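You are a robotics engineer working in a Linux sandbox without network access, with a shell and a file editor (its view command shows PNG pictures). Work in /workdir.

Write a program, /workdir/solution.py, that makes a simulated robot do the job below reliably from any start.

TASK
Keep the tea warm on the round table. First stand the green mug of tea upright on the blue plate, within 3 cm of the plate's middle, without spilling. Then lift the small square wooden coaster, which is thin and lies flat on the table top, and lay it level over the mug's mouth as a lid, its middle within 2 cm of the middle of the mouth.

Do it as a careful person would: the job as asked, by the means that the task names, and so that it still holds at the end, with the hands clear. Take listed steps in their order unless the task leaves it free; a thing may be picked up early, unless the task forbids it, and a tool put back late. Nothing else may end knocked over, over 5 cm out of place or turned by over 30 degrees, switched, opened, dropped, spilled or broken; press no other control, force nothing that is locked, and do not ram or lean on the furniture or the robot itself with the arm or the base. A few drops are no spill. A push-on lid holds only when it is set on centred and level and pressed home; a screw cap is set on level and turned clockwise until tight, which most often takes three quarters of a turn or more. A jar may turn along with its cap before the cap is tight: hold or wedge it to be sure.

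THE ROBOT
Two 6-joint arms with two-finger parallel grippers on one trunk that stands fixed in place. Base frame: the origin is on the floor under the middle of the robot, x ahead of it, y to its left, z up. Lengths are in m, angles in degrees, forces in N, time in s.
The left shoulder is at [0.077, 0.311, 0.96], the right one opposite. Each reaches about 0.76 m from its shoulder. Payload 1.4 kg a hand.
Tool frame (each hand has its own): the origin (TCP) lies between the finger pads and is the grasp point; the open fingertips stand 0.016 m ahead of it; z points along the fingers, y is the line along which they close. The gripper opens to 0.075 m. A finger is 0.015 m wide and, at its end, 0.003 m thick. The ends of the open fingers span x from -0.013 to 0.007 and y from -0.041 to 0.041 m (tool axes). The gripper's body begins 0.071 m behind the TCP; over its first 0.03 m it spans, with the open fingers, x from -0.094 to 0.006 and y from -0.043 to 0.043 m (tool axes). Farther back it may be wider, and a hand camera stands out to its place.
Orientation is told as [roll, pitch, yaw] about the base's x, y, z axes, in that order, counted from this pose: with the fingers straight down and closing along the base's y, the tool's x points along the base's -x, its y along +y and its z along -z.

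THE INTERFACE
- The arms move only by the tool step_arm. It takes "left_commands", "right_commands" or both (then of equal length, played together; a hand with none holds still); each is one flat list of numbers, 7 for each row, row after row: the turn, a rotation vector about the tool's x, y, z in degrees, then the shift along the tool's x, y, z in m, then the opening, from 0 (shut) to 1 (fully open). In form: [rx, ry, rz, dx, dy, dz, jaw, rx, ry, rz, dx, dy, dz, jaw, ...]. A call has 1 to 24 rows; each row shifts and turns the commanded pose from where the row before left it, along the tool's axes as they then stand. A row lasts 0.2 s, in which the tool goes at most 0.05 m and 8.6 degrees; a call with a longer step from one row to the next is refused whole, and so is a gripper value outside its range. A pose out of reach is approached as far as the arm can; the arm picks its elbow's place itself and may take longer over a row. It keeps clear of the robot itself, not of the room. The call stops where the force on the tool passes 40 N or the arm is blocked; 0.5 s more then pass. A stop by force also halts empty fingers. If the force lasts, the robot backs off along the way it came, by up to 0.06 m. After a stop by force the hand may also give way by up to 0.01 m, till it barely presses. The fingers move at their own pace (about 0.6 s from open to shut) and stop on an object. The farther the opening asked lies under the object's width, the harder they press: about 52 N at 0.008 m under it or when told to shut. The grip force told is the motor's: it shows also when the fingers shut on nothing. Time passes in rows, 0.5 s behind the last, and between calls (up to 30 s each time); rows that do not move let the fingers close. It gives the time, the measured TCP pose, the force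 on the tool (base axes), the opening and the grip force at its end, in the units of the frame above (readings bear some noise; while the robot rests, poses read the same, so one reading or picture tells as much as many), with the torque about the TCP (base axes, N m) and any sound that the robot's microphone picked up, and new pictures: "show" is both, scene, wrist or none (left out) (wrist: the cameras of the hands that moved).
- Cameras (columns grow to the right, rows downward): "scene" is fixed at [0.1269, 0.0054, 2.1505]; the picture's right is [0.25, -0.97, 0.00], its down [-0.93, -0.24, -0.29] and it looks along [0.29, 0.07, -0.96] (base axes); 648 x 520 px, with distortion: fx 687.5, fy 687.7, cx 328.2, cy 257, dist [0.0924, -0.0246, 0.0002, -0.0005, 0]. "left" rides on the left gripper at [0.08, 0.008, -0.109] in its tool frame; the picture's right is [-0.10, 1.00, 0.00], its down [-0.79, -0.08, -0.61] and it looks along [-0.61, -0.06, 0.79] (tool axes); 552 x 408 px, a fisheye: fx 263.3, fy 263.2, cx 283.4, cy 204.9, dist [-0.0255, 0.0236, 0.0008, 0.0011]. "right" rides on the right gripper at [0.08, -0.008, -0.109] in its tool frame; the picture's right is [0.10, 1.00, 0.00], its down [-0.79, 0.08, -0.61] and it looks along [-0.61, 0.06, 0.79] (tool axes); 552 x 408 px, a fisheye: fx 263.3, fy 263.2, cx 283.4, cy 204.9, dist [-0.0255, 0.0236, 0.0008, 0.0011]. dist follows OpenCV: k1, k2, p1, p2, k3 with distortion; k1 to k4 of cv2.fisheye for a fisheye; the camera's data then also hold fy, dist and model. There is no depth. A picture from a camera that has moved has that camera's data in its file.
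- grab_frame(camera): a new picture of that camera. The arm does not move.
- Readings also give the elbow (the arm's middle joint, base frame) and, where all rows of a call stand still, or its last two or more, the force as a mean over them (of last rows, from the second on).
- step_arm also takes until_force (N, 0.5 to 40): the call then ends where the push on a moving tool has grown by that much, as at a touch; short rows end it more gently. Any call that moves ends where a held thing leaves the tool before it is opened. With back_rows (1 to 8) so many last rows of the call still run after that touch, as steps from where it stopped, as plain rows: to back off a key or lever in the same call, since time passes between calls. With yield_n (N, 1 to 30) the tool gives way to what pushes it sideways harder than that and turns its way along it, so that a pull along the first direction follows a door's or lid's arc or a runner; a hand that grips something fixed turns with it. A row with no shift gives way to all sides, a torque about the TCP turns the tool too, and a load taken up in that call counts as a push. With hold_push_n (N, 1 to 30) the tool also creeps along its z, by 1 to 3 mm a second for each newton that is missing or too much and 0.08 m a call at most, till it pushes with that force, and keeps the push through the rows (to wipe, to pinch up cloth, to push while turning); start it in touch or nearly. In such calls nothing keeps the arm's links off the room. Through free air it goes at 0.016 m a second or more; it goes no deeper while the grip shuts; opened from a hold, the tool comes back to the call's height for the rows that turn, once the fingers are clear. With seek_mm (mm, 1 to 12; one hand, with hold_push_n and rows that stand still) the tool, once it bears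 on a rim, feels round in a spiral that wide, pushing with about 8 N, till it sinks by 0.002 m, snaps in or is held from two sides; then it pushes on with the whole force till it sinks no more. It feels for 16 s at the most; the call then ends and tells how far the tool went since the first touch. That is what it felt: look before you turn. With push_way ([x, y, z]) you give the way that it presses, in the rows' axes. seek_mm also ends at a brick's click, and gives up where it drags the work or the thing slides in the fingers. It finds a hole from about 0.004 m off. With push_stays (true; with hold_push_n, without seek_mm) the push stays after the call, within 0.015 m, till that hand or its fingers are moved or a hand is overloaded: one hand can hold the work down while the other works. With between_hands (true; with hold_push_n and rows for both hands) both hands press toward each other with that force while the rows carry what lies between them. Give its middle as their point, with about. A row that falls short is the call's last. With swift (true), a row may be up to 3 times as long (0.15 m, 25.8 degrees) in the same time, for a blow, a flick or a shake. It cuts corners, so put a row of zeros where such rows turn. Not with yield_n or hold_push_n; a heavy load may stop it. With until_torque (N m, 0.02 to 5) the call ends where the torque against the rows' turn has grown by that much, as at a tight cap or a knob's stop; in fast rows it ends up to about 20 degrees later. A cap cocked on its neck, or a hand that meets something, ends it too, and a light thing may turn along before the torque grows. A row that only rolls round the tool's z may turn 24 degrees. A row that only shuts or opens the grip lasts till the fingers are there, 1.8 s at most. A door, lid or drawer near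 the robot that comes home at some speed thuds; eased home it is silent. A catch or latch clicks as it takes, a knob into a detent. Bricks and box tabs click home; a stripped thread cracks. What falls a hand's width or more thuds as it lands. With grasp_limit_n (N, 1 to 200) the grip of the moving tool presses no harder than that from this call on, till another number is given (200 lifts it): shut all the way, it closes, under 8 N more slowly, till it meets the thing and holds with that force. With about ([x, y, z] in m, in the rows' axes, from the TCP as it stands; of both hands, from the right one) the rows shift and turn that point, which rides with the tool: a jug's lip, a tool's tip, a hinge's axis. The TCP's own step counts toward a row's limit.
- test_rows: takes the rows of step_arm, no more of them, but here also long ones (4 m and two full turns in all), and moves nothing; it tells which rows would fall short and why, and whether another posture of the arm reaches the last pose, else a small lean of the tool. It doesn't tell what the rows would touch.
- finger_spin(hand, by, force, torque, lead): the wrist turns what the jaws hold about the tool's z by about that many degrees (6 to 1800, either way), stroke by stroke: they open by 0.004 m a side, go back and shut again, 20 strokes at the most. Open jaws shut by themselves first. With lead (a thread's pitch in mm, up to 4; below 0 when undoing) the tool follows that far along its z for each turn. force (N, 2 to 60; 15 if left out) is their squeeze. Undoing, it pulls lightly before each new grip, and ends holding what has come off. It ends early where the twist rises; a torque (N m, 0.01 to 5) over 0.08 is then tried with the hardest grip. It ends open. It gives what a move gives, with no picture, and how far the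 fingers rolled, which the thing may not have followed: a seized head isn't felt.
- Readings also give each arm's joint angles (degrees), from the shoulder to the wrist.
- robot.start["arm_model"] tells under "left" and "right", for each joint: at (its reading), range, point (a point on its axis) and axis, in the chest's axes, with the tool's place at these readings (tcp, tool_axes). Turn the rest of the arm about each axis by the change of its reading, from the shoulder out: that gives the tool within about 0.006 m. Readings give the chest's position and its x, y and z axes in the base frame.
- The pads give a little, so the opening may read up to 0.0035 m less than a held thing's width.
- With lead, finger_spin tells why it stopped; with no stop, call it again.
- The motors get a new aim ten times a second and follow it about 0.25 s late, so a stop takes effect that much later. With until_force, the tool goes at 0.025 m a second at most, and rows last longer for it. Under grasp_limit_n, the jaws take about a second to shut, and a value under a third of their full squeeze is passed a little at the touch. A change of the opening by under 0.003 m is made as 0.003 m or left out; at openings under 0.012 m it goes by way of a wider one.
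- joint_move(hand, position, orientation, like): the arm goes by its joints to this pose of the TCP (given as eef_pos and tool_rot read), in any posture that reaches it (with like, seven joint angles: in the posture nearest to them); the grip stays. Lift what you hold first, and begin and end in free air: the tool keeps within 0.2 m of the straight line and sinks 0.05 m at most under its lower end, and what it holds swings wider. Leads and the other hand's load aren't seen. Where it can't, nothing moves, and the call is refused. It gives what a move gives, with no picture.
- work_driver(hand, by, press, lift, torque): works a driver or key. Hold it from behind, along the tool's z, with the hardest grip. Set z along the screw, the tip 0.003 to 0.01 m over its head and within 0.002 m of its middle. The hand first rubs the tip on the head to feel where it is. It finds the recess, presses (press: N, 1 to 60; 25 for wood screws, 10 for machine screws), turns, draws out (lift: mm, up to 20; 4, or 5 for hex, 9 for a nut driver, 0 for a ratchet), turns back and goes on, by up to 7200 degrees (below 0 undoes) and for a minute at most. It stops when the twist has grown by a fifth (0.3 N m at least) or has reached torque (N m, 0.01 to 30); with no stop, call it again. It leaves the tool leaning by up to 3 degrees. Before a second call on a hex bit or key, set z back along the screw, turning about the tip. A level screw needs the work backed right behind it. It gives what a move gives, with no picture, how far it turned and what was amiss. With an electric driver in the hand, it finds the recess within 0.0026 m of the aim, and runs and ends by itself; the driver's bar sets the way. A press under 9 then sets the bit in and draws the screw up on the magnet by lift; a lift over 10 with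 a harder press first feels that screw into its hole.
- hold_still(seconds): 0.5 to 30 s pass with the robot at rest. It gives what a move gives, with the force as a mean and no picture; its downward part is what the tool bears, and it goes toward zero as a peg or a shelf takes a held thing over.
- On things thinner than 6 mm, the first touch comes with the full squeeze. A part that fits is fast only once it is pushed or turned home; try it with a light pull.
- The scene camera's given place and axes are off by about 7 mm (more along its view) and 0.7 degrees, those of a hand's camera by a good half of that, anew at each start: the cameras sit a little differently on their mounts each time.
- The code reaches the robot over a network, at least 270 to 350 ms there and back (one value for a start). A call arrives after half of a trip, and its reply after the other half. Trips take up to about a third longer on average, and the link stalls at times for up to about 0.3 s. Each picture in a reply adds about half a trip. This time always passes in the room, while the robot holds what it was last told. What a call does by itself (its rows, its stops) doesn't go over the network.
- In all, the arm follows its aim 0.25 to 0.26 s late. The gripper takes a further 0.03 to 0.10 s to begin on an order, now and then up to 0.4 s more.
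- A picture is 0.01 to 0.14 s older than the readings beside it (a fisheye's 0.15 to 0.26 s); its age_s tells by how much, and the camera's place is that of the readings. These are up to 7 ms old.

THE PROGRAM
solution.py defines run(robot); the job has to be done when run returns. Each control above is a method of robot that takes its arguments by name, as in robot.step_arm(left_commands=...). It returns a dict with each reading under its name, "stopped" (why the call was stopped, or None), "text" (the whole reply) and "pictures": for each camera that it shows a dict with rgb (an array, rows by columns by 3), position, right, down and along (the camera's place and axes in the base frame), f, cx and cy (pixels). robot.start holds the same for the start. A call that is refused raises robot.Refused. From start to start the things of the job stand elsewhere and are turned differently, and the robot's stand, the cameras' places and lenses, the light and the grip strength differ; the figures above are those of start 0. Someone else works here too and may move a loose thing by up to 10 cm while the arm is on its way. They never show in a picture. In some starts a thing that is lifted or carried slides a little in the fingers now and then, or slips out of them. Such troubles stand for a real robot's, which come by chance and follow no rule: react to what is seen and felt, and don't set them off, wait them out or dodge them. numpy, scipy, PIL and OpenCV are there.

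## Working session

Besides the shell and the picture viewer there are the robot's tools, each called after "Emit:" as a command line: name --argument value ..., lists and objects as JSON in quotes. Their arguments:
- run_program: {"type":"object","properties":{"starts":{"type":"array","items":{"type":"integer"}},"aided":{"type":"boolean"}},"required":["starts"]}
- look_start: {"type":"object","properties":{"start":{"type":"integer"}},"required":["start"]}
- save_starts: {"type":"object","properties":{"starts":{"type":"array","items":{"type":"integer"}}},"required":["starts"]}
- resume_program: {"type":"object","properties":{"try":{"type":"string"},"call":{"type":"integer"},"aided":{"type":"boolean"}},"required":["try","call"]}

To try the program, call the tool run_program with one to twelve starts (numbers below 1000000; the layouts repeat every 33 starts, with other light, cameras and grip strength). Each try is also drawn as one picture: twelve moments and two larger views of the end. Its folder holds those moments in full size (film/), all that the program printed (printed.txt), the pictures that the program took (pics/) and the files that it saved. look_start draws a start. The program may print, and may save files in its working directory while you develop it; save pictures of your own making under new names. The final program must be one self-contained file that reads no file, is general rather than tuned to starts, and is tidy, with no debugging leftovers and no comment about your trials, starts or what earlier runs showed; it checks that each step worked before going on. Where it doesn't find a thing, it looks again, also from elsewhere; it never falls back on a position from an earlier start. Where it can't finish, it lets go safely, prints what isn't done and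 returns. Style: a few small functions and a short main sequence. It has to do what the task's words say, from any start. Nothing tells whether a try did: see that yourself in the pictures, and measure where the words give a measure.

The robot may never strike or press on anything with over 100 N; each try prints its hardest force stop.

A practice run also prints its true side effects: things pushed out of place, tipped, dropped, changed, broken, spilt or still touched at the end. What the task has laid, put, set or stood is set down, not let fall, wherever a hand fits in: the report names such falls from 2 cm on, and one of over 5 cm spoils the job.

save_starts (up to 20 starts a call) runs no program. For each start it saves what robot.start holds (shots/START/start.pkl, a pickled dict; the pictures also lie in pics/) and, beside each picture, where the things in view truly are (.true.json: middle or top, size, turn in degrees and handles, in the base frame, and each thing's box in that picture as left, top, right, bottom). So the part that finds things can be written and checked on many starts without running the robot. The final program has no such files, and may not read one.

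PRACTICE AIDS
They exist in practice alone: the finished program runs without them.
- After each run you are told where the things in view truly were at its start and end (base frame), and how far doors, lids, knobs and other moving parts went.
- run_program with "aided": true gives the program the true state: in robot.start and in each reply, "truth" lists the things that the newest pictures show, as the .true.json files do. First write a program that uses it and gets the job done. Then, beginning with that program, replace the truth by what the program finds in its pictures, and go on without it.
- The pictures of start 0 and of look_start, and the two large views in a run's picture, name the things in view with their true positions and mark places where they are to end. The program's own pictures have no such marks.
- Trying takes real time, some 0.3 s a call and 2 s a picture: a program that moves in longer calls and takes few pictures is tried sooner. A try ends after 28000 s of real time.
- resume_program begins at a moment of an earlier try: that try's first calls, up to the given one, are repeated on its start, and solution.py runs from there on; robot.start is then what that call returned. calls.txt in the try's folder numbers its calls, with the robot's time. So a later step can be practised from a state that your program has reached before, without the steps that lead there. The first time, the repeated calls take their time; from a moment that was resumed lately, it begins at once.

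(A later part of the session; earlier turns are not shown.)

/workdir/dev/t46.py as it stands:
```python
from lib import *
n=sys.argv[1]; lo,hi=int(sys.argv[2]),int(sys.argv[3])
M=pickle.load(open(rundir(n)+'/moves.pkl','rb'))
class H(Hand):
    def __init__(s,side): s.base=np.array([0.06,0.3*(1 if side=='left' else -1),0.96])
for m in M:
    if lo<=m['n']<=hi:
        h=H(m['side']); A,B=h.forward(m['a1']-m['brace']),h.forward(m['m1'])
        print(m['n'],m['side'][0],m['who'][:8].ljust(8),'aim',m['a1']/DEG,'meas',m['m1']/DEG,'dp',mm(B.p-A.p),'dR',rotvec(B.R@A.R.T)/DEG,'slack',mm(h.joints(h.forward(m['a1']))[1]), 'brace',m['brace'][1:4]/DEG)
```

```bash
cd /workdir/dev; python3 t46.py 36_24 14 52 | cut -c1-220; cut -c1-200 ../runs/036_start24/dev.txt | sed -n 20,62p | grep -v look; python3 t46.py 36_23 1 125 | grep -v view | cut -c1-200 | awk '$2=="l"' | head -70
```

```text
14 l pinch    aim [ -0.7  47.4 -14.3  97.2  -1.5  -0.6] meas [ -0.6  46.7 -13.8  97.2  -1.6  -0.3] dp [-1.2  0.7  3.9] dR [ 0.2 -0.2 -0.2] slack 73.6 brace [-0. -0. -0.]
15 l pinch    aim [ -0.6  46.7 -13.8  97.2  -1.6  -0.3] meas [ -0.5  46.6 -13.7  97.2  -1.7  -0.3] dp [-0.1  0.5  0. ] dR [-0. -0. -0.] slack 74.7 brace [-0. -0. -0.]
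16 l drive    aim [ -0.6  44.9 -15.2  94.1  -2.1  -0.9] meas [ -0.5  46.5 -14.1  97.7  -1.6  -0.3] dp [1.3 1.  2.1] dR [ 0.  -0.2  0.1] slack 71.6 brace [-1.6 -1.4 -3.4]
17 l drive    aim [ -0.5  42.9 -17.1  97.1  -2.1  -0.9] meas [ -0.5  46.3 -15.5 100.7  -1.6  -0.3] dp [ -3.4   1.  -19.6] dR [-0.   2.1  0.2] slack 67.2 brace [-1.6 -1.4 -3.5]
18 l view     aim [ -0.5  42.9 -17.1  97.1  -2.1  -0.9] meas [ -0.5  46.2 -15.6 100.7  -1.6  -0.3] dp [ -2.7   1.  -18.1] dR [-0.   1.9  0.2] slack 67.2 brace [-1.6 -1.4 -3.5]
19 l drive    aim [  4.7  43.3 -18.4  96.5 -14.3  -6.6] meas [  4.7  46.1 -17.  100.5 -12.7  -5.1] dp [ -3.3   1.6 -15.6] dR [0.5 1.9 0.2] slack 64.2 brace [-1.6 -1.4 -3.4]
20 l view     aim [  4.7  43.3 -18.4  96.5 -14.3  -6.6] meas [  4.7  46.1 -17.1 100.4 -12.7  -5.1] dp [ -2.6   1.6 -14.4] dR [0.5 1.7 0.2] slack 64.2 brace [-1.6 -1.4 -3.4]
21 l _run     aim [  4.7  43.3 -18.4  96.5 -14.3  -6.6] meas [  4.7  44.6 -18.2  97.1 -14.1  -6.2] dp [13.4  0.6 19.4] dR [ 0.3 -4.3 -0.3] slack 64.2 brace [-1.6 -1.4 -3.5]
22 l _run     aim [  4.7  44.6 -18.2  97.1 -14.1  -6.2] meas [  4.7  44.6 -18.2  97.2 -14.   -6.2] dp [-0.2 -0.3 -0.3] dR [ 0.   0.1 -0. ] slack 64.8 brace [-0. -0. -0.]
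24 l let_go   aim [  4.7  44.6 -18.2  97.2 -14.   -6.2] meas [  4.7  44.6 -18.3  97.3 -14.   -6.2] dp [ 0.1 -0.2  0.1] dR [ 0. -0.  0.] slack 64.7 brace [-0. -0. -0.]
25 l let_go   aim [  4.7  44.6 -18.2  97.2 -14.   -6.2] meas [  4.7  44.6 -18.3  97.3 -14.   -6.2] dp [ 0.1 -0.1  0.2] dR [ 0. -0.  0.] slack 64.7 brace [-0. -0. -0.]
26 l drive    aim [  5.7  34.7 -16.6 104.7 -15.   -5.6] meas [  5.4  35.8 -16.9 104.7 -14.5  -6.2] dp [ 1.7 -2.2 -8.8] dR [-0.3  0.9  0.4] slack 68.2 brace [-0. -0. -0.]
27 l drive    aim [ 34.9  -6.5   8.4 157.1 -27.2  48.8] meas [ 35.   -6.8   8.1 157.2 -27.   48.8] dp [-0.6  0.4  2.7] dR [ 0.3 -0.3  0.1] slack 134.4 brace [-0. -0. -0.]
29 l drive    aim [ -0.2  32.6 -14.8 112.5  -0.9  -1.1] meas [ -0.2  32.4 -15.2 113.2  -1.2  -0.9] dp [-1.2  0.2  2.7] dR [ 0.   0.1 -0.2] slack 72.4 brace [-0. -0. -0.]
30 l view     aim [ -0.2  32.6 -14.8 112.5  -0.9  -1.1] meas [ -0.2  32.4 -15.2 113.2  -1.3  -0.9] dp [-1.2  0.1  2.7] dR [-0.1  0.1 -0.3] slack 72.4 brace [-0. -0. -0.]
31 l drive    aim [ -1.   35.3 -12.7 107.8   0.2  -2. ] meas [ -0.9  35.3 -12.8 108.4   0.1  -1.9] dp [-1.3  1.3 -0.3] dR [ 0.   0.4 -0. ] slack 77.4 brace [-0. -0. -0.]
32 l view     aim [ -1.   35.3 -12.7 107.8   0.2  -2. ] meas [ -0.9  35.3 -12.7 108.2   0.1  -1.9] dp [-1.2  1.6 -0.1] dR [ 0.   0.3 -0. ] slack 77.4 brace [-0. -0. -0.]
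33 l drive    aim [ -1.1  40.3 -13.3 103.4   0.3  -2.1] meas [ -0.9  39.9 -12.9 104.    0.1  -1.9] dp [-3.1  1.7 -0.1] dR [ 0.   0.5 -0.1] slack 75.8 brace [-0. -0. -0.]
34 l view     aim [ -1.1  40.3 -13.3 103.4   0.3  -2.1] meas [ -0.9  40.  -12.9 104.    0.1  -1.9] dp [-3.   1.9 -0.2] dR [ 0.   0.5 -0.1] slack 75.8 brace [-0. -0. -0.]
35 l drive    aim [ -1.1  48.7 -16.8  98.5   0.3  -2.3] meas [ -1.   48.1 -16.3  99.1   0.2  -1.9] dp [-3.2  1.3  1.6] dR [ 0.2  0.4 -0.2] slack 67.9 brace [-0. -0. -0.]
36 l view     aim [ -1.1  48.7 -16.8  98.5   0.3  -2.3] meas [ -1.   48.1 -16.5  99.3   0.2  -1.9] dp [-2.9  1.3  2.1] dR [ 0.2  0.4 -0.2] slack 67.9 brace [-0. -0. -0.]
37 l pinch    aim [ -1.1  48.7 -16.8  98.5   0.3  -2.3] meas [ -1.1  48.1 -16.5  99.2   0.4  -2.1] dp [-2.5  1.   2.3] dR [ 0.1  0.3 -0. ] slack 67.9 brace [-0. -0. -0.]
38 l pinch    aim [ -1.1  48.1 -16.5  99.2   0.4  -2.1] meas [ -1.   48.  -16.5  99.2   0.4  -2.1] dp [-0.1  0.1  0.4] dR [-0. -0.  0.] slack 68.5 brace [-0. -0. -0.]
39 l drive    aim [ -1.1  46.4 -17.8  96.   -0.1  -2.7] meas [ -1.   48.  -16.6  99.3   0.4  -2.2] dp [1.4 0.8 2.3] dR [-0.1 -0.4  0.2] slack 65.6 brace [-1.6 -1.4 -3.4]
40 l drive    aim [ -1.   44.4 -19.6  98.6  -0.1  -2.8] meas [ -1.   47.7 -17.9 102.    0.4  -2.2] dp [ -2.8   0.4 -18.4] dR [-0.   1.7  0.2] slack 61.7 brace [-1.6 -1.4 -3.5]
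41 l view     aim [ -1.   44.4 -19.6  98.6  -0.1  -2.8] meas [ -1.   47.7 -18.  102.    0.4  -2.3] dp [ -2.6   0.2 -18.3] dR [-0.   1.7  0.2] slack 61.7 brace [-1.6 -1.4 -3.5]
42 l drive    aim [  4.2  45.4 -22.4 101.8 -12.5  -7.9] meas [  4.1  47.7 -20.7 104.9 -10.9  -6.5] dp [ -2.    1.1 -10.2] dR [0.5 1.  0.1] slack 56.0 brace [-1.6 -1.4 -3.2]
43 l view     aim [  4.2  45.4 -22.4 101.8 -12.5  -7.9] meas [  4.2  47.7 -20.5 104.7 -10.8  -6.5] dp [-1.9  1.4 -9.9] dR [0.5 0.9 0.2] slack 56.0 brace [-1.6 -1.4 -3.2]
45 l _run     aim [  4.5  47.4 -22.4 103.1 -11.8  -7.2] meas [  4.8  48.5 -22.4 103.9 -11.2  -7.1] dp [ -3.9   3.8 -15.2] dR [0.3 2.1 0.6] slack 55.8 brace [-0. -0. -0.]
47 l let_go   aim [  4.8  48.4 -22.2 103.6 -11.4  -7.1] meas [  4.9  49.2 -21.9 104.  -10.7  -6.8] dp [ -3.4   3.5 -12. ] dR [0.5 1.5 0.5] slack 56.2 brace [-0. -0. -0.]
48 l let_go   aim [  4.8  48.4 -22.2 103.6 -11.4  -7.1] meas [  4.9  49.2 -21.7 103.8 -10.7  -6.8] dp [ -3.4   3.4 -11.9] dR [0.5 1.4 0.5] slack 56.2 brace [-0. -0. -0.]
49 l drive    aim [  5.7  38.3 -20.  110.8 -12.1  -6.4] meas [  5.6  41.3 -20.6 111.4 -11.3  -6.3] dp [  0.2   1.9 -26.8] dR [0.4 2.9 0.5] slack 60.9 brace [-0. -0. -0.]
50 l drive    aim [ 34.7  -6.7   8.7 156.7 -27.   48.4] meas [ 33.5  -4.8   6.9 157.6 -24.4  47.4] dp [ 2.6  2.9 -2.5] dR [1.  2.4 0.6] slack 135.4 brace [-0. -0. -0.]
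52 l drive    aim [  3.2  32.8 -13.6 109.2  -2.7   0.3] meas [  3.4  34.5 -13.  109.6  -2.3   0.8] dp [ -3.8   3.4 -22.1] dR [0.5 2.8 0.2] slack 75.2 brace [-0. -0. -0.]
 19 t36 l move/drive/drive [670 311 882] miss [ 0  2 -1] F [-8.6, -1.4, -7.1] gap 0.0081 trim [-0.  -0.3  0.1 -0.3 -0.   0. ]  q [  4.7  46.1 -17.  100.5 -12.7  -5.1]
 21 t39 l open [686 306 916] miss [16 -3 33] F [0.0, -0.1, -2.8] gap 0.0081 trim [-0.1 -0.3  0.1 -0.5 -0.1 -0.1]  q [  4.7  44.6 -18.2  97.1 -14.1  -6.2]
 22 t40 l relax [686 306 916] miss [0 0 0] F [-0.8, 0.2, -0.8] gap 0.0081 trim [0. 0. 0. 0. 0. 0.]  q [  4.7  44.6 -18.2  97.2 -14.   -6.2]
 24 t43 l withdraw/let_go/relax [686 305 916] miss [0 0 0] F [-3.8, -0.3, -1.5] gap 0.0403 trim [0. 0. 0. 0. 0. 0.]  q [  4.7  44.6 -18.3  97.3 -14.   -6.2]
 25 t44 l withdraw/let_go/open [686 306 916] miss [0 0 0] F [-3.9, 0.4, -1.2] gap 0.0403 trim [0. 0. 0. 0. 0. 0.]  q [  4.7  44.6 -18.3  97.3 -14.   -6.2]
 26 t46 l move/drive/drive [660 310 975] miss [ 0 -1  2] F [3.4, -0.6, -1.6] gap 0.0403 trim [0. 0. 0. 0. 0. 0.]  q [  5.4  35.8 -16.9 104.7 -14.5  -6.2]
 27 t50 l travel/drive/drive [ 330  431 1034] miss [0 1 4] F [-0.1, -1.2, 0.2] gap 0.0403 trim [0. 0. 0. 0. 0. 0.]  q [ 35.   -6.8   8.1 157.2 -27.   48.8]
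SURVEY {'table': ([1059, -23, 780], 0), 'plate': ([656, 10, 780], 0), 'mug': ([672, 258, 780], -81), 'coaster': ([656, -185, 780], 72)} inset 155 m28/30 p86/86 m28/30 c49/57
TRUTH {'green mug': ([0.673, 0.236, 0.826], -80.0, 0), 'waffle plate': ([0.657, 0.005, 0.786], 5.0, None), 'wooden coaster': ([0.659, -0.189, 0.783], 73.0, 0)}
 29 t55 l travel/drive/drive [629 294 967] miss [-1  0  6] F [-6.5, -0.7, -1.1] gap 0.0403 trim [0. 0. 0. 0. 0. 0.]  q [ -0.2  32.4 -15.2 113.2  -1.2  -0.9]
 31 t58 l travel/drive/drive [640 295 939] miss [-1  1  3] F [-4.7, -0.4, 0.1] gap 0.0403 trim [0. 0. 0. 0. 0. 0.]  q [ -0.9  35.3 -12.8 108.4   0.1  -1.9]
 33 t61 l move/drive/drive [654 295 906] miss [ 0  2 -1] F [0.6, 0.9, 1.4] gap 0.0403 trim [0. 0. 0. 0. 0. 0.]  q [ -0.9  39.9 -12.9 104.    0.1  -1.9]
 35 t64 l move/drive/drive [674 293 862] miss [0 1 1] F [-12.3, 1.0, 0.8] gap 0.0403 trim [-0.1 -0.1  0.  -0.   0.1 -0.1]  q [ -1.   48.1 -16.3  99.1   0.2  -1.9]
 37 t68 l pinch/pinch/open [675 293 862] miss [0 0 1] F [-4.2, 0.6, 0.1] gap 0.0074 trim [-0.1 -0.  -0.  -0.   0.1 -0.2]  q [ -1.1  48.1 -16.5  99.2   0.4  -2.1]
 38 t69 l pinch/pinch/relax [675 293 862] miss [0 0 0] F [2.4, 0.4, -0.1] gap 0.0074 trim [0. 0. 0. 0. 0. 0.]  q [ -1.   48.  -16.5  99.2   0.4  -2.1]
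 39 t71 l move/drive/drive [675 294 863] miss [0 1 2] F [-1.8, 0.3, -3.6] gap 0.0074 trim [0. 0. 0. 0. 0. 0.]  q [ -1.   48.  -16.6  99.3   0.4  -2.2]
NOTE dip 42 gap 0.0074
 40 t72 l drive/drive [672 294 868] miss [-3  0 -7] F [7.6, -0.1, -6.1] gap 0.0074 trim [0. 0. 0. 0. 0. 0.]  q [ -1.   47.7 -17.9 102.    0.4  -2.2]
 42 t75 l move/drive/drive [670 310 878] miss [-1  2 -2] F [-5.0, -1.0, -6.2] gap 0.0074 trim [-0.  -0.2 -0.  -0.2 -0.   0. ]  q [  4.1  47.7 -20.7 104.9 -10.9  -6.5]
 45 t81 l relax [679 314 885] miss [ -4   4 -15] F [-4.3, -0.6, 0.0] gap 0.0000 trim [0. 0. 0. 0. 0. 0.]  q [  4.8  48.5 -22.4 103.9 -11.2  -7.1]
 47 t84 l withdraw/let_go/relax [676 317 874] miss [ -3   4 -12] F [-9.9, -1.0, 0.6] gap 0.0409 trim [0. 0. 0. 0. 0. 0.]  q [  4.9  49.2 -21.9 104.  -10.7  -6.8]
 48 t86 l withdraw/let_go/open [676 317 874] miss [ -3   3 -12] F [-3.9, -1.3, 0.7] gap 0.0409 trim [0. 0. 0. 0. 0. 0.]  q [  4.9  49.2 -21.7 103.8 -10.7  -6.8]
 49 t88 l move/drive/drive [653 321 927] miss [ -1   3 -17] F [7.5, 0.5, 0.4] gap 0.0409 trim [0. 0. 0. 0. 0. 0.]  q [  5.6  41.3 -20.6 111.4 -11.3  -6.3]
 50 t91 l travel/drive/drive [ 333  433 1029] miss [ 3  3 -1] F [2.1, 0.3, 1.5] gap 0.0409 trim [0. 0. 0. 0. 0. 0.]  q [ 33.5  -4.8   6.9 157.6 -24.4  47.4]
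SURVEY {'table': ([1059, -23, 780], 0), 'plate': ([656, 10, 780], 0), 'mug': ([680, 290, 780], -75), 'coaster': ([656, -185, 780], 72)} inset 155 m28/29 p86/86 m28/29 c49/57
TRUTH {'green mug': ([0.683, 0.269, 0.826], -71.0, 0), 'waffle plate': ([0.657, 0.005, 0.786], 5.0, None), 'wooden coaster': ([0.659, -0.189, 0.783], 73.0, 0)}
 52 t96 l travel/drive/drive [632 328 942] miss [ -3   3 -19] F [3.5, 0.6, 0.5] gap 0.0409 trim [0. 0. 0. 0. 0. 0.]  q [  3.4  34.5 -13.  109.6  -2.3   0.8]
 54 t99 l travel/drive/drive [645 331 919] miss [ -3   6 -17] F [-5.0, 0.4, -1.7] gap 0.0409 trim [0. 0. 0. 0. 0. 0.]  q [  2.9  39.2 -15.9 109.8  -1.1   0.3]
 56 t102 l move/drive/drive [654 330 887] miss [ -7   5 -21] F [0.1, 1.0, -0.8] gap 0.0409 trim [0. 0. 0. 0. 0. 0.]  q [  2.8  43.5 -15.8 106.   -1.1   0.1]
 58 t105 l move/drive/drive [658 329 895] miss [ -2   4 -13] F [0.1, 1.2, -2.9] gap 0.0409 trim [-0.2 -0.6 -0.3 -0.3 -0.1 -0.3]  q [  2.7  43.2 -16.3 105.4  -1.3  -0.1]
 60 t108 l move/drive/drive [660 327 903] miss [-1  2 -5] F [-0.9, 0.3, -2.1] gap 0.0409 trim [-0.3 -1.  -0.3 -0.4 -0.2 -0.4]  q [  2.6  42.4 -16.5 105.6  -1.7  -0.2]
1 l drive    aim [-11.3  28.1 -26.4 163.8  -0.9   3.6] meas [-11.5  27.4 -25.4 163.6  -0.6   3.1] dp [-2.6 -0.3  0.4] dR [ 0.2 -0.   0.3] slack 48.1 brace [-0. -0. -0.]
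2 l calibrat aim [-11.3  28.1 -26.4 163.8  -0.9   3.6] meas [-11.6  27.4 -25.5 163.6  -0.6   3. ] dp [-2.6 -0.7  0.4] dR [ 0.2 -0.   0.3] slack 48.1 brace [-0. -0. -0.]
3 l drive    aim [ 33.6  -6.4  10.4 155.1 -25.2  49. ] meas [ 33.1  -6.4  10.3 155.2 -24.8  48.6] dp [ 0.4 -1.1  0.5] dR [0.2 0.2 0. ] slack 140.7 brace [-0. -0. -0.]
6 l drive    aim [-7.9 23.2  8.5 89.8  2.5 -1.6] meas [-7.8 23.1  8.8 89.7  2.1 -1.2] dp [-1.   0.7 -0.5] dR [ 0.1  0.1 -0.4] slack 134.9 brace [-0. -0. -0.]
8 l drive    aim [-9.  24.3  6.6 92.4  3.5 -2. ] meas [-8.8 24.3  6.6 92.3  3.1 -1.7] dp [0.5 1.5 0.4] dR [ 0.  -0.1 -0.2] slack 129.1 brace [-0. -0. -0.]
10 l drive    aim [-8.9 30.   5.5 87.8  3.3 -2.1] meas [-8.9 29.4  5.9 88.5  3.4 -2. ] dp [-3.4  1.4  0.3] dR [0.2 0.5 0.1] slack 125.9 brace [-0. -0. -0.]
12 l drive    aim [-8.7 38.8  2.8 81.5  3.1 -2. ] meas [-8.8 38.   3.6 81.8  3.3 -1.9] dp [-3.4  1.1  2. ] dR [0.2 0.2 0.1] slack 117.9 brace [-0. -0. -0.]
14 l pinch    aim [-8.7 38.8  2.8 81.5  3.1 -2. ] meas [-8.8 38.1  3.5 81.8  3.5 -1.9] dp [-3.1  1.6  1.6] dR [0.4 0.2 0.3] slack 117.9 brace [-0. -0. -0.]
15 l pinch    aim [-8.8 38.1  3.5 81.8  3.5 -1.9] meas [-8.8 38.   3.5 81.9  3.6 -1.8] dp [0.  0.1 0.5] dR [ 0.1 -0.  -0. ] slack 120.0 brace [-0. -0. -0.]
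16 l drive    aim [-8.8 36.5  2.2 78.   3.2 -2.5] meas [-8.8 37.9  3.5 81.7  3.6 -1.8] dp [ 2.  -0.2  3.6] dR [-0.  -0.6  0. ] slack 116.3 brace [-1.5 -1.5 -4. ]
17 l drive    aim [-8.8 34.1  0.7 80.6  3.3 -2.4] meas [-8.8 36.7  2.8 84.7  3.6 -1.7] dp [ -4.1   0.8 -14.8] dR [0.3 1.7 0. ] slack 111.9 brace [-1.5 -1.5 -4.1]
19 l drive    aim [-3.7 31.9  5.4 74.5 -7.4 -8.4] meas [-4.1 34.7  6.3 79.3 -5.4 -6.8] dp [  0.4  -0.  -10.3] dR [1.2 1.1 0.5] slack 125.5 brace [-1.5 -1.5 -4.2]
21 l drive    aim [-2.8 33.5  3.1 77.  -8.9 -6.8] meas [-3.1 34.7  5.3 80.6 -7.4 -6. ] dp [-1.9 -0.7 -0.4] dR [ 0.2 -0.   0.6] slack 118.9 brace [-1.5 -1.5 -4. ]
23 l _run     aim [-2.8 33.5  3.1 77.  -8.9 -6.8] meas [-3.1 34.2  3.1 77.4 -8.1 -6.3] dp [16.6 -2.5 30.9] dR [ 0.2 -6.  -0. ] slack 118.9 brace [-1.5 -1.5 -4. ]
24 l _run     aim [-3.1 34.2  3.1 77.4 -8.1 -6.3] meas [-3.2 34.3  3.2 77.6 -8.  -6.3] dp [-1.2 -0.6 -2.1] dR [ 0.1  0.4 -0. ] slack 118.8 brace [-0. -0. -0.]
26 l let_go   aim [-3.2 34.2  3.3 77.5 -7.9 -6.3] meas [-3.3 34.3  3.1 77.9 -8.  -6.3] dp [-0.1 -0.6  0.1] dR [-0.   0.2 -0.1] slack 119.4 brace [-0. -0. -0.]
27 l let_go   aim [-3.2 34.2  3.3 77.5 -7.9 -6.3] meas [-3.3 34.3  3.  77.9 -8.  -6.3] dp [-0.  -0.6  0.1] dR [-0.   0.2 -0.1] slack 119.4 brace [-0. -0. -0.]
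28 l drive    aim [-2.7 23.1  5.9 85.5 -8.5 -6. ] meas [-3.  23.9  5.5 84.8 -8.1 -6.2] dp [ 3.5 -2.8 -2.1] dR [-0.  -0.3  0.1] slack 126.9 brace [-0. -0. -0.]
29 l drive    aim [ 37.4  -9.8   9.3 157.8 -29.4  53.5] meas [ 37.5  -9.9   9.5 157.4 -29.5  53.8] dp [ 0.8  1.2 -0.2] dR [ 0.3 -0.3 -0.2] slack 137.3 brace [-0. -0. -0.]
31 l drive    aim [-7.7 22.1  3.3 97.7 -2.5  3. ] meas [-7.7 22.1  3.2 98.3 -2.8  3.2] dp [-1.2 -0.1 -1.1] dR [ 0.1  0.4 -0.3] slack 119.3 brace [-0. -0. -0.]
33 l drive    aim [-9.2 26.   4.3 92.8 -0.5  1.2] meas [-9.1 25.8  4.6 92.9 -0.8  1.3] dp [-1.3  1.3 -0.1] dR [-0.   0.1 -0.1] slack 122.3 brace [-0. -0. -0.]
35 l drive    aim [-9.5 31.4  3.5 88.4 -0.   0.7] meas [-9.3 30.7  4.4 88.7 -0.2  0.9] dp [-4.4  1.9 -0.6] dR [ 0.2  0.4 -0.1] slack 119.8 brace [-0. -0. -0.]
37 l drive    aim [-9.6 40.3  0.2 82.6 -0.   0.5] meas [-9.5 39.5  0.5 83.5 -0.1  0.9] dp [-2.8  1.7  3.5] dR [ 0.4  0.3 -0.2] slack 110.6 brace [-0. -0. -0.]
39 l pinch    aim [-9.6 40.3  0.2 82.6 -0.   0.5] meas [-9.5 39.5  0.4 83.5 -0.3  0.8] dp [-2.5  0.9  3.7] dR [ 0.2  0.3 -0.3] slack 110.6 brace [-0. -0. -0.]
40 l pinch    aim [-9.5 39.5  0.4 83.5 -0.3  0.8] meas [-9.5 39.5  0.4 83.5 -0.2  0.9] dp [ 0.  -0.1  0.5] dR [ 0.1 -0.  -0. ] slack 111.2 brace [-0. -0. -0.]
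41 l drive    aim [-9.5 37.9 -0.9 79.8 -0.7  0.2] meas [-9.5 39.3  0.2 83.8 -0.3  0.9] dp [ 1.8 -0.2  3.6] dR [-0.  -0.4  0.1] slack 107.6 brace [-1.6 -1.5 -3.9]
42 l drive    aim [-9.5 35.5 -2.7 82.7 -0.7  0.3] meas [-9.5 38.6 -0.8 86.5 -0.1  0.9] dp [ -2.7   0.6 -16.7] dR [0.4 1.6 0.2] slack 102.7 brace [-1.6 -1.5 -4. ]
44 l drive    aim [ -2.1  32.6   4.3  74.9 -13.8  -5.1] meas [ -2.4  35.4   5.2  79.6 -12.1  -3.3] dp [  0.2   0.5 -11.3] dR [1.1 1.2 0.3] slack 122.3 brace [-1.5 -1.5 -4. ]
46 l drive    aim [ -2.   32.2   3.6  76.2 -13.4  -3.7] meas [ -2.2  35.    5.2  79.7 -12.1  -2.7] dp [  0.   -0.7 -11. ] dR [0.2 0.8 0.3] slack 120.3 brace [-1.5 -1.5 -4. ]
50 l _run     aim [ -2.2  33.5   4.6  76.5 -13.1  -3.2] meas [ -2.2  33.6   4.6  76.5 -13.1  -3.2] dp [ 0.1  0.1 -0.1] dR [ 0. -0.  0.] slack 123.1 brace [-0. -0. -0.]
52 l let_go   aim [ -2.2  33.6   4.6  76.4 -13.   -3.2] meas [ -2.2  33.6   4.6  76.4 -13.   -3.2] dp [ 0.  -0.1 -0. ] dR [ 0. -0.  0.] slack 123.3 brace [-0. -0. -0.]
53 l let_go   aim [ -2.2  33.6   4.6  76.4 -13.   -3.2] meas [ -2.2  33.6   4.6  76.4 -13.   -3.2] dp [ 0.  -0.1 -0. ] dR [ 0. -0.  0.] slack 123.3 brace [-0. -0. -0.]
54 l drive    aim [ -1.1  22.5   7.1  84.5 -14.1  -2.7] meas [ -1.4  23.5   6.5  84.2 -13.7  -3.1] dp [ 3.9 -1.5 -3.4] dR [-0.2  0.1  0.4] slack 130.6 brace [-0. -0. -0.]
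55 l drive    aim [ 37.2 -10.8  10.4 156.9 -29.3  52.4] meas [ 37.  -11.   10.7 156.7 -29.   52.4] dp [-0.  -0.2 -0.7] dR [ 0.3  0.  -0.1] slack 140.6 brace [-0. -0. -0.]
57 l drive    aim [-2.3 20.6  5.7 96.3  0.8 -0. ] meas [-2.3 20.2  6.2 96.5  0.4  0.5] dp [-2.7  0.1 -0.7] dR [ 0.3  0.3 -0.5] slack 126.2 brace [-0. -0. -0.]
59 l drive    aim [-3.2 24.5  6.4 92.4  1.9 -0.7] meas [-3.1 24.1  6.6 92.7  1.7 -0.6] dp [-1.9  0.9  0.4] dR [-0.   0.2 -0.1] slack 128.4 brace [-0. -0. -0.]
61 l drive    aim [-3.2 30.   5.6 87.7  1.7 -0.7] meas [-3.1 29.6  5.6 88.7  1.7 -0.6] dp [-3.1  0.5  0.4] dR [ 0.1  0.7 -0. ] slack 125.9 brace [-0. -0. -0.]
63 l drive    aim [-3.1 38.9  2.5 81.7  1.8 -0.8] meas [-3.1 38.2  3.  82.2  1.7 -0.7] dp [-3.   0.2  2.1] dR [ 0.1  0.3 -0.1] slack 117.2 brace [-0. -0. -0.]
65 l pinch    aim [-3.1 38.9  2.5 81.7  1.8 -0.8] meas [-3.1 38.2  2.8 82.3  1.7 -0.6] dp [-2.2 -0.   3.4] dR [ 0.1  0.2 -0.1] slack 117.2 brace [-0. -0. -0.]
66 l pinch    aim [-3.1 38.2  2.8 82.3  1.7 -0.6] meas [-3.  38.1  2.7 82.5  1.7 -0.6] dp [0.2 0.7 0.6] dR [ 0.  0. -0.] slack 117.9 brace [-0. -0. -0.]
67 l drive    aim [-3.2 36.5  1.6 78.6  1.5 -1.2] meas [-3.1 38.   2.7 82.3  1.7 -0.6] dp [2.3 0.5 3.5] dR [-0.1 -0.6  0.1] slack 114.5 brace [-1.5 -1.5 -4. ]
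68 l drive    aim [-3.1 34.2 -0.1 81.2  1.4 -1.2] meas [-3.1 37.1  1.7 85.2  1.7 -0.6] dp [ -2.7   0.3 -15.5] dR [0.1 1.6 0.1] slack 109.7 brace [-1.6 -1.5 -4.1]
70 l drive    aim [ -4.5  31.    6.8  74.   -4.5 -11.4] meas [-4.3 33.8  7.3 79.5 -3.4 -9.9] dp [ 0.6  3.3 -9.6] dR [0.7 1.5 0.5] slack 129.5 brace [-1.5 -1.5 -4.3]
72 l drive    aim [ -3.9  30.6   6.6  75.4  -5.6 -11.8] meas [ -4.   33.5   7.6  79.4  -4.2 -10.4] dp [ 2.1  1.3 -9. ] dR [0.7 0.6 0.5] slack 129.1 brace [-1.5 -1.5 -4.2]
74 l _run     aim [ -3.9  30.6   6.6  75.4  -5.6 -11.8] meas [ -4.1  31.5   6.9  76.2  -5.4 -11.4] dp [14.  -2.4 25.9] dR [-0.2 -5.1 -0.2] slack 129.1 brace [-1.5 -1.5 -4.1]
75 l _run     aim [ -4.1  31.5   6.9  76.2  -5.4 -11.4] meas [ -4.2  31.6   6.9  76.   -5.2 -11.4] dp [ 0.3 -0.7 -0.4] dR [ 0.1 -0.1  0.1] slack 129.9 brace [-0. -0. -0.]
77 l let_go   aim [ -4.2  31.6   6.9  75.9  -5.2 -11.4] meas [ -4.3  31.6   6.9  75.9  -5.2 -11.4] dp [ 0.  -0.1 -0. ] dR [-0. -0. -0.] slack 130.1 brace [-0. -0. -0.]
78 l let_go   aim [ -4.2  31.6   6.9  75.9  -5.2 -11.4] meas [ -4.3  31.6   6.9  75.9  -5.2 -11.4] dp [ 0.  -0.1 -0. ] dR [-0. -0. -0.] slack 130.1 brace [-0. -0. -0.]
79 l drive    aim [ -3.9  20.4   8.9  84.4  -5.6 -11.2] meas [ -4.1  21.1   8.5  84.3  -5.3 -11.4] dp [ 2.3 -1.7 -3.2] dR [0.  0.2 0.1] slack 136.0 brace [-0. -0. -0.]
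80 l drive    aim [ 37.  -11.1  10.5 157.3 -29.4  52.3] meas [ 36.6 -11.2  10.5 156.9 -28.8  51.7] dp [ 1.2 -0.4  0.5] dR [0.4 0.  0.2] slack 141.0 brace [-0. -0. -0.]
82 l drive    aim [-8.3 20.7  5.4 96.6  2.4 -1. ] meas [-8.4 20.3  5.5 97.1  2.5 -0.8] dp [-2.1 -0.   0.5] dR [ 0.2  0.3 -0.1] slack 125.6 brace [-0. -0. -0.]
84 l drive    aim [-9.1 24.9  5.7 92.6  3.5 -2.1] meas [-9.  24.6  5.8 93.   3.6 -1.9] dp [-1.2  1.4  1.4] dR [0.2 0.1 0.1] slack 126.5 brace [-0. -0. -0.]
86 l drive    aim [-9.  30.4  4.8 88.1  3.4 -2.1] meas [-8.9 29.9  5.5 88.4  3.6 -2. ] dp [-3.2  2.6 -0.6] dR [0.2 0.4 0.2] slack 123.8 brace [-0. -0. -0.]
88 l drive    aim [-8.8 39.2  1.9 82.1  3.1 -2. ] meas [-8.8 38.4  2.4 82.7  3.2 -2. ] dp [-3.1  1.   2.4] dR [0.1 0.3 0.1] slack 115.5 brace [-0. -0. -0.]
90 l pinch    aim [-8.8 39.2  1.9 82.1  3.1 -2. ] meas [-8.8 38.6  1.9 83.   3.6 -1.8] dp [-1.4  1.4  3.5] dR [0.5 0.2 0.3] slack 115.5 brace [-0. -0. -0.]
91 l pinch    aim [-8.8 38.6  1.9 83.   3.6 -1.8] meas [-8.9 38.5  2.  82.9  3.7 -1.7] dp [0.  0.4 0.7] dR [ 0.2 -0.1  0.1] slack 115.3 brace [-0. -0. -0.]
92 l drive    aim [-8.8 37.1  0.4 79.4  3.2 -2.5] meas [-8.8 38.3  1.7 83.3  3.6 -1.8] dp [1.6 0.4 4.6] dR [ 0.  -0.6  0.1] slack 111.2 brace [-1.6 -1.5 -4. ]
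93 l drive    aim [-8.8 34.6 -1.2 82.2  3.3 -2.4] meas [-8.9 38.   0.1 86.2  3.7 -1.8] dp [ -0.6   0.2 -16.3] dR [0.2 1.5 0.2] slack 106.8 brace [-1.6 -1.5 -4.1]
95 l drive    aim [-3.5 31.2  6.1 74.  -7.8 -8.4] meas [-3.8 34.1  6.9 78.8 -6.1 -7.2] dp [  1.    0.  -10.3] dR [0.7 1.2 0.6] slack 127.7 brace [-1.5 -1.5 -4.2]
97 l drive    aim [-3.2 32.   4.5 75.9 -7.9 -7.3] meas [-3.5 34.2  6.6 79.3 -6.4 -6.5] dp [-1.3 -0.9 -8.1] dR [0.2 0.6 0.6] slack 122.9 brace [-1.5 -1.5 -4.1]
100 l _run     aim [-3.4 33.4  4.6 77.1 -7.4 -6.7] meas [-3.4 33.7  4.7 77.5 -7.3 -6.4] dp [-1.2 -0.3 -4.6] dR [ 0.3  0.7 -0.1] slack 123.2 brace [-0. -0. -0.]
102 l let_go   aim [-3.4 33.7  4.7 77.8 -7.4 -6. ] meas [-3.4 34.1  4.9 78.4 -7.2 -5.8] dp [-2.4  0.8 -6.8] dR [0.4 1.1 0.1] slack 123.4 brace [-0. -0. -0.]
103 l let_go   aim [-3.4 33.7  4.7 77.8 -7.4 -6. ] meas [-3.4 34.1  4.9 78.4 -7.2 -5.8] dp [-2.4  0.8 -7. ] dR [0.4 1.1 0.1] slack 123.4 brace [-0. -0. -0.]
104 l drive    aim [-2.8 22.4  7.4 85.8 -7.9 -5.8] meas [-3.3 24.6  6.7 86.8 -7.1 -5.8] dp [  1.1  -2.1 -18.5] dR [0.5 2.4 0.3] slack 131.3 brace [-0. -0. -0.]
105 l drive    aim [ 37.3 -10.5   9.9 157.6 -29.4  52.9] meas [ 35.2  -9.5   8.7 158.2 -26.5  51.4] dp [ 2.6 -1.7 -1.1] dR [1.1 2.1 0.3] slack 139.0 brace [-0. -0. -0.]
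107 l drive    aim [-4.7 21.2  4.5 97.1 -0.8  1.3] meas [-4.8 22.3  4.6 98.5 -0.3  1.8] dp [ -4.2   0.7 -14.6] dR [ 0.9  2.5 -0.1] slack 122.8 brace [-0. -0. -0.]
109 l drive    aim [-5.7 25.3  5.5 92.3  0.6  0.3] meas [-5.6 26.5  5.3 93.6  0.9  0.8] dp [ -2.8   2.7 -13.6] dR [0.8 2.2 0.1] slack 125.8 brace [-0. -0. -0.]
111 l drive    aim [-5.8 31.1  4.2 88.   0.8  0. ] meas [-5.9 31.7  5.4 88.9  1.1  0.7] dp [ -8.8   1.9 -16.8] dR [ 1.   2.7 -0.1] slack 122.0 brace [-0. -0. -0.]
113 l drive    aim [-5.8 29.2  3.7 87.6  0.5 -0.5] meas [-5.9 31.6  4.6 88.4  1.2  0.2] dp [ -7.6   2.2 -31.9] dR [1.3 4.  0.1] slack 120.5 brace [-0. -0. -0.]
115 l drive    aim [-5.8 28.6  4.  88.   0.4 -0.6] meas [-5.8 30.9  4.4 88.7  1.   0. ] dp [ -4.4   3.1 -27. ] dR [1.2 3.3 0.2] slack 121.4 brace [-0. -0. -0.]
```

```bash
cd /workdir; sed -n 40,50p runs/036_start24/calls.txt; sed -n 96,104p runs/036_start23/calls.txt; cut -c1-250 runs/036_start24/dev.txt | grep -n "" | sed -n 52,66p; grep -n "DROP" -A12 runs/036_start24/solution.py | tail -40; cut -c1-250 runs/036_start23/dev.txt | grep -E "^ ?(9[5-9]|10[0-4]) t"
```

```text
40 72.1 s step_arm
41 73.3 s step_arm
42 75.1 s step_arm
43 76.3 s step_arm
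44 79.5 s step_arm
45 80.9 s step_arm
46 82.7 s step_arm
47 84.0 s step_arm
48 85.6 s step_arm
49 87.6 s step_arm
50 91.3 s step_arm
96 169.7 s step_arm
97 171.0 s step_arm
98 172.3 s step_arm
99 174.7 s step_arm
100 176.0 s step_arm
101 177.2 s step_arm
102 178.8 s step_arm
103 180.6 s step_arm
104 182.7 s step_arm
52:SURVEY {'table': ([1059, -23, 780], 0), 'plate': ([656, 10, 780], 0), 'mug': ([680, 290, 780], -75), 'coaster': ([656, -185, 780], 72)} inset 155 m28/29 p86/86 m28/29 c49/57
53:TRUTH {'green mug': ([0.683, 0.269, 0.826], -71.0, 0), 'waffle plate': ([0.657, 0.005, 0.786], 5.0, None), 'wooden coaster': ([0.659, -0.189, 0.783], 73.0, 0)}
54: 52 t96 l travel/drive/drive [632 328 942] miss [ -3   3 -19] F [3.5, 0.6, 0.5] gap 0.0409 trim [0. 0. 0. 0. 0. 0.]  q [  3.4  34.5 -13.  109.6  -2.3   0.8]
55:   look 053_left mug err [ 5  5 -6] [ 1.3  1.1 -1.7] chg [3 4 4] miss [  0   8 -15] [ 0.4  2.3 -0.4] t93/122 p40/39 m83/121 c0/0|t96/123 p40/39 m83/121 c0/0  
56: 54 t99 l travel/drive/drive [645 331 919] miss [ -3   6 -17] F [-5.0, 0.4, -1.7] gap 0.0409 trim [0. 0. 0. 0. 0. 0.]  q [  2.9  39.2 -15.9 109.8  -1.1   0.3]
57:   look 055_left mug err [ 4  5 -6] [ 1.3  1.2 -1.6] chg [-1  1  0] miss [ -4   6 -16] [0.9 2.3 0.3] t106/128 p37/37 m99/137 c0/0|t106/128 p37/37 m100/137 c0/0  
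58: 56 t102 l move/drive/drive [654 330 887] miss [ -7   5 -21] F [0.1, 1.0, -0.8] gap 0.0409 trim [0. 0. 0. 0. 0. 0.]  q [  2.8  43.5 -15.8 106.   -1.1   0.1]
59:   look 057_left mug err [ 4  5 -6] [ 1.3  1.2 -1.6] chg [0 0 0] miss [ -7   5 -21] [0.6 2.9 0.3] t105/121 p34/34 m91/118 c0/0|t105/123 p34/34 m89/118 c0/0  
60: 58 t105 l move/drive/drive [658 329 895] miss [ -2   4 -13] F [0.1, 1.2, -2.9] gap 0.0409 trim [-0.2 -0.6 -0.3 -0.3 -0.1 -0.3]  q [  2.7  43.2 -16.3 105.4  -1.3  -0.1]
61:   look 059_left mug err [ 4  5 -7] [ 1.4  1.3 -1.5] chg [ 0  1 -1] miss [ -2   5 -14] [0.4 1.5 0.4] t102/123 p32/32 m88/126 c0/0|t102/123 p32/32 m89/126 c0/0  
62: 60 t108 l move/drive/drive [660 327 903] miss [-1  2 -5] F [-0.9, 0.3, -2.1] gap 0.0409 trim [-0.3 -1.  -0.3 -0.4 -0.2 -0.4]  q [  2.6  42.4 -16.5 105.6  -1.7  -0.2]
63:   look 061_left mug err [ 5  5 -7] [ 1.4  1.3 -1.6] chg [0 0 0] miss [-1  2 -5] [ 0.1  0.6 -0. ] t106/128 p34/34 m95/129 c0/0|t106/128 p34/34 m95/129 c0/0  
64: 62 t111 l move/drive/drive [681 328 855] miss [ 0  3 -6] F [-7.3, -0.5, 0.5] gap 0.0409 trim [-0.4 -1.2 -0.3 -0.5 -0.1 -0.5]  q [  2.5  50.8 -20.2 100.9  -1.4  -0.5]
65:   look 063_left mug err [ 5  4 -8] [ 1.3  1.1 -1.4] chg [ 1 -1 -1] miss [ 0  2 -7] [-0.   0.5  0.5] t86/99 p24/24 m64/75 c0/0|t86/99 p24/24 m64/75 c0/0  
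66: 64 t114 l move/drive/drive [680 326 854] miss [-2  1 -7] F [2.9, 0.5, -1.9] gap 0.0409 trim [-0.5 -1.6 -0.  -0.7 -0.2 -0.5]  q [  2.5  50.5 -19.7 100.9  -1.5  -0.3]
1282:DROP = {}
1283-_drive = Hand.drive
1284-def drive(s, goals, pace, learn=True):
1285-    k = int(round(s.robot.start['left_eef_pos'][0] * 1e4))
1286:    if s.held == 'mug' and k in DROP:
1287-        plate = SCENE[0]['plate'].p; end = (goals[-1] @ s.grip).p; now = (s.pose @ s.grip).p
1288-        if span(end - plate) < 0.01 and span(now - plate) > 0.13:
1289:            r = DROP.pop(k); part = 1 - r / span(now - plate)
1290-            _drive(s, (s.pose + (end - now) * [1, 1, 0] * part)[None], pace)
1291-            print('NOTE drop at', r)
1292-            s.held = None; s.open(0.016); s.load = 0.0; s.relax(); s.opening = 0.04
1293-            raise Setback('test drop')
1294-    _drive(s, goals, pace, learn)
1295-Hand.drive = drive
1296-
1297-_run = run
1298-def run(robot):
1299-    t0 = time.process_time()
1300-    try:
1301-        _run(Proxy(robot))
--
1322:            builtins.print('DROP seen %.0f' % (z * 1000), 'dip %.0f' % (-np.arcsin(hand.pose.R[2, 2]) / DEG), 'gap', g0, end=' | ')
1323-            if k % 2:
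1324-                hand.reply = robot.step_arm(**{hand.side + '_commands': [0] * 7 * 6}, grasp_limit_n=1, show='none')
1325-            else:
1326-                hand.open(g0 + 0.001)
1327-            hand.load = 0.0; hand.relax()
1328-        except Setback as e:
1329-            builtins.print('setback', e)
1330-        hand.opening = GRIP_OPENING
1331-        for _ in range(4):
1332-            with suppress(Setback):
1333-                hand.reply = robot.step_arm(**{hand.side + '_commands': [0] * 6 + [0.5]}, grasp_limit_n=200, show='none')
1334-                withdraw(scene); scene.survey()
 95 t168 l move/drive/drive [648 242 884] miss [-1  0 -1] F [11.5, -1.4, -5.7] gap 0.0076 trim [ 0.  -0.3  0.2 -0.3 -0.   0. ]  q [-3.8 34.1  6.9 78.8 -6.1 -7.2]
 97 t171 l move/drive/drive [649 241 884] miss [-1  0 -2] F [-3.2, -0.5, -5.4] gap 0.0076 trim [ 0.1 -0.3  0.2 -0.4 -0.3 -0. ]  q [-3.5 34.2  6.6 79.3 -6.4 -6.5]
100 t176 l relax [662 237 908] miss [-1  0 -5] F [-1.5, -0.2, 1.0] gap 0.0000 trim [0. 0. 0. 0. 0. 0.]  q [-3.4 33.7  4.7 77.5 -7.3 -6.4]
102 t179 l withdraw/let_go/relax [659 239 900] miss [-2  1 -7] F [-1.5, 0.1, 1.5] gap 0.0410 trim [0. 0. 0. 0. 0. 0.]  q [-3.4 34.1  4.9 78.4 -7.2 -5.8]
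103 t181 l withdraw/let_go/open [659 239 900] miss [-2  1 -7] F [-0.7, 0.9, 2.1] gap 0.0410 trim [0. 0. 0. 0. 0. 0.]  q [-3.4 34.1  4.9 78.4 -7.2 -5.8]
104 t183 l move/drive/drive [631 242 950] miss [ -1  -1 -11] F [6.7, -1.6, -0.3] gap 0.0410 trim [0. 0. 0. 0. 0. 0.]  q [-3.3 24.6  6.7 86.8 -7.1 -5.8]
```

```bash
cd /workdir; cat runs/039_start238/printed.txt | head -20; cut -c1-220 runs/039_start238/dev.txt | grep -v "^   look" | tail -32; cat runs/038_start238/printed.txt; cat runs/038_start260/printed.txt
```

```text
 38 t76 r move/drive/drive [ 582 -249  803] miss [0 3 0] F [8.2, 0.4, 4.8] gap 0.0000 trim [-0.  -0.  -0.1  0.1 -0.1 -0.1]  q [  8.   45.2  -5.2 105.7  -4.7   7.4]
NOTE press dip 60
 39 t78 r move/drive/drive [ 542 -292  804] miss [-1  6  0] F [8.3, 1.7, 1.9] gap 0.0000 trim [-0.  -0.  -0.1  0.1 -0.1 -0.1]  q [ 2.9 36.7  9.9 99.  -1.3  3.4]
 41 t81 r move/drive/drive [ 521 -319  804] miss [0 8 0] F [6.5, 2.7, 3.0] gap 0.0000 trim [-0.  -0.  -0.1  0.1 -0.1 -0.1]  q [-0.7 32.9 16.5 96.4  0.6  0.4]
 43 t84 r move/drive/drive [ 517 -326  804] miss [2 9 1] F [3.8, 2.2, 3.4] gap 0.0000 trim [-0.  -0.  -0.1  0.1 -0.1 -0.1]  q [-1.4 32.1 18.  95.3  0.7 -0.1]
 45 t86 r move/drive/drive [ 512 -331  805] miss [1 8 1] F [7.3, 1.5, 2.1] gap 0.0000 trim [-0.  -0.  -0.1  0.1 -0.1 -0.1]  q [-2.1 31.4 19.2 94.9  0.8 -0.5]
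 47 t90 r slide_coaster/let_go/relax [ 514 -330  805] miss [1 2 1] F [0.7, 0.5, 0.0] gap 0.0000 trim [0. 0. 0. 0. 0. 0.]  q [-1.8 31.3 19.2 94.8  0.9 -0.4]
 48 t92 r move/drive/drive [ 496 -332  873] miss [1 0 3] F [0.4, 0.4, -2.4] gap 0.0000 trim [0. 0. 0. 0. 0. 0.]  q [ -2.3  20.3  18.4 106.3   1.2  -0.6]
 49 t95 r travel/drive/drive [ 333 -430 1034] miss [3 0 4] F [-0.9, 1.1, 0.1] gap 0.0000 trim [0. 0. 0. 0. 0. 0.]  q [-29.7 -11.5  14.5 149.   24.  -42.3]
SURVEY {'table': ([955, 12, 780], 0), 'plate': ([511, 2, 780], 0), 'mug': ([514, -1, 786], -120), 'coaster': ([512, -330, 780], 79)} inset 29 m28/28 p73/73 m28/28 c39/47
TRUTH {'green mug': ([0.512, -0.001, 0.832], -120.0, 0), 'waffle plate': ([0.516, 0.016, 0.786], 140.0, None), 'wooden coaster': ([0.516, -0.313, 0.783], -12.0, 0)}
 51 t101 r travel/drive/drive [ 424 -378  897] miss [-1  0  0] F [1.1, 1.7, -0.6] gap 0.0401 trim [0. 0. 0. 0. 0. 0.]  q [-34.8  23.2  57.7  31.7  55.9  67.9]
 53 t104 r move/drive/drive [ 426 -379  847] miss [1 0 1] F [-1.6, 1.2, 3.8] gap 0.0401 trim [0. 0. 0. 0. 0. 0.]  q [-36.2  33.6  57.1  26.8  57.4  62.8]
 55 t108 r move/drive/drive [ 426 -378  798] miss [ 1  1 -1] F [-1.6, 0.0, 3.4] gap 0.0401 trim [-0.1 -0.   0.1  0.1  0.1 -0.2]  q [-36.2  47.7  54.2  15.6  57.5  62.3]
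 56 t110 r move/drive/drive [ 460 -361  788] miss [0 1 0] F [-2.5, -0.7, 4.2] gap 0.0401 trim [-0.2 -0.2  0.2  0.3  0.1 -0.2]  q [-29.9  51.5  49.1  13.6  51.8  66.7]
 57 t112 r pinch/pinch/open [ 464 -361  807] miss [ 5  1 19] F [-2.1, -0.4, 5.1] gap 0.0048 trim [-0.2 -0.1  0.2  0.1  0.1 -0. ]  q [-30.   51.   48.8   8.2  53.8  68.5]
 58 t113 r pinch/pinch/relax [ 465 -360  811] miss [0 1 4] F [-1.9, 0.2, 1.0] gap 0.0048 trim [0. 0. 0. 0. 0. 0.]  q [-30.   51.   48.7   7.   54.4  69.2]
 59 t114 r move/drive/drive [ 465 -360  811] miss [0 1 4] F [-1.0, -0.6, 1.8] gap 0.0048 trim [0. 0. 0. 0. 0. 0.]  q [-30.   51.   48.7   7.   54.4  69.2]
 60 t116 r move/drive/drive [ 464 -360  843] miss [-1  2  2] F [0.7, -0.9, -4.2] gap 0.0044 trim [0. 0. 0. 0. 0. 0.]  q [-29.9  41.5  51.8  14.1  53.7  69.1]
 61 t118 r move/drive/drive [ 501 -344  858] miss [2 0 1] F [-1.9, 0.7, -1.6] gap 0.0044 trim [-0.1  0.  -0.2  0.4  0.  -0.2]  q [-24.4  39.8  46.2  19.8  48.2  70.7]
 64 t123 r travel/drive/drive [515 -69 927] miss [ 2  2 -2] F [-3.1, 0.2, 2.1] gap 0.0048 trim [0. 0. 0. 0. 0. 0.]  q [ 9.2 49.8  7.4 39.2 71.8 80.2]
 67 t126 r move/drive/drive [518 -67 907] miss [ 1  0 -1] F [-2.7, -0.4, 2.9] gap 0.0048 trim [0. 0. 0. 0. 0. 0.]  q [ 9.3 56.3  7.1 23.9 72.8 88.9]
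 70 t130 r move/drive/drive [517 -68 891] miss [ 1 -1  0] F [-2.3, -1.4, 1.7] gap 0.0048 trim [-0.  -0.   0.1 -0.4  0.1  0.3]  q [ 9.4 58.9  7.1 20.6 72.8 89.6]
 73 t133 r move/drive/drive [519 -67 880] miss [1 0 5] F [-7.3, -0.6, 6.8] gap 0.0048 trim [ 0.  -0.   0.1 -0.2  0.2  0.2]  q [ 9.4 61.6  5.4 18.2 73.  90.4]
 76 t136 r set_down/let_go/relax [520 -68 881] miss [1 0 1] F [0.6, -0.6, -0.6] gap 0.0044 trim [0. 0. 0. 0. 0. 0.]  q [ 9.4 61.5  5.3 18.4 73.  90.3]
 77 t138 r set_down/let_go/open [520 -68 881] miss [ 0 -1  0] F [-0.9, -0.4, 0.9] gap 0.0394 trim [0. 0. 0. 0. 0. 0.]  q [ 9.4 61.5  5.4 18.3 73.  90.4]
 78 t140 r move/drive/drive [ 511 -125  881] miss [-1  2  1] F [-2.7, -0.3, 1.4] gap 0.0394 trim [0. 0. 0. 0. 0. 0.]  q [ 2.5 60.7  9.5 11.3 79.9 94. ]
 79 t146 r travel/drive/drive [ 330 -430 1030] miss [0 0 0] F [-1.4, 1.1, -1.2] gap 0.0394 trim [0. 0. 0. 0. 0. 0.]  q [-33.5 -13.2  15.4 153.1  27.7 -47.4]
SURVEY {'table': ([955, 12, 780], 0), 'plate': ([511, 2, 780], 0), 'mug': ([513, -1, 786], -120), 'coaster': ([517, -2, 878], 46)} inset 151 m0/10 c46/45 p73/73 t180/269 p39/40 m25/39 c10/11 t180/269 p39/40 m25/39 c10/11
TRUTH {'green mug': ([0.512, -0.001, 0.832], -120.0, 0), 'waffle plate': ([0.516, 0.016, 0.786], 140.0, None), 'wooden coaster': ([0.523, 0.011, 0.881], 46.0, 0)}
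Done: the mug stands on the plate with the coaster on it as a lid.
cpu 8 s
Setback: the right hand doesn't see the coaster where it was
Setback: a pose is out of reach
Done: the mug stands on the plate with the coaster on it as a lid.
Setback: the right hand doesn't see the coaster where it was
Setback: stopped in row 6 (right hand): the force on the tool passed its limit at 40 N (the readings are from after the stop); the commanded pose is now the measured one
Setback: the coaster doesn't follow the finger
Done: the mug stands on the plate with the coaster on it as a lid.
```

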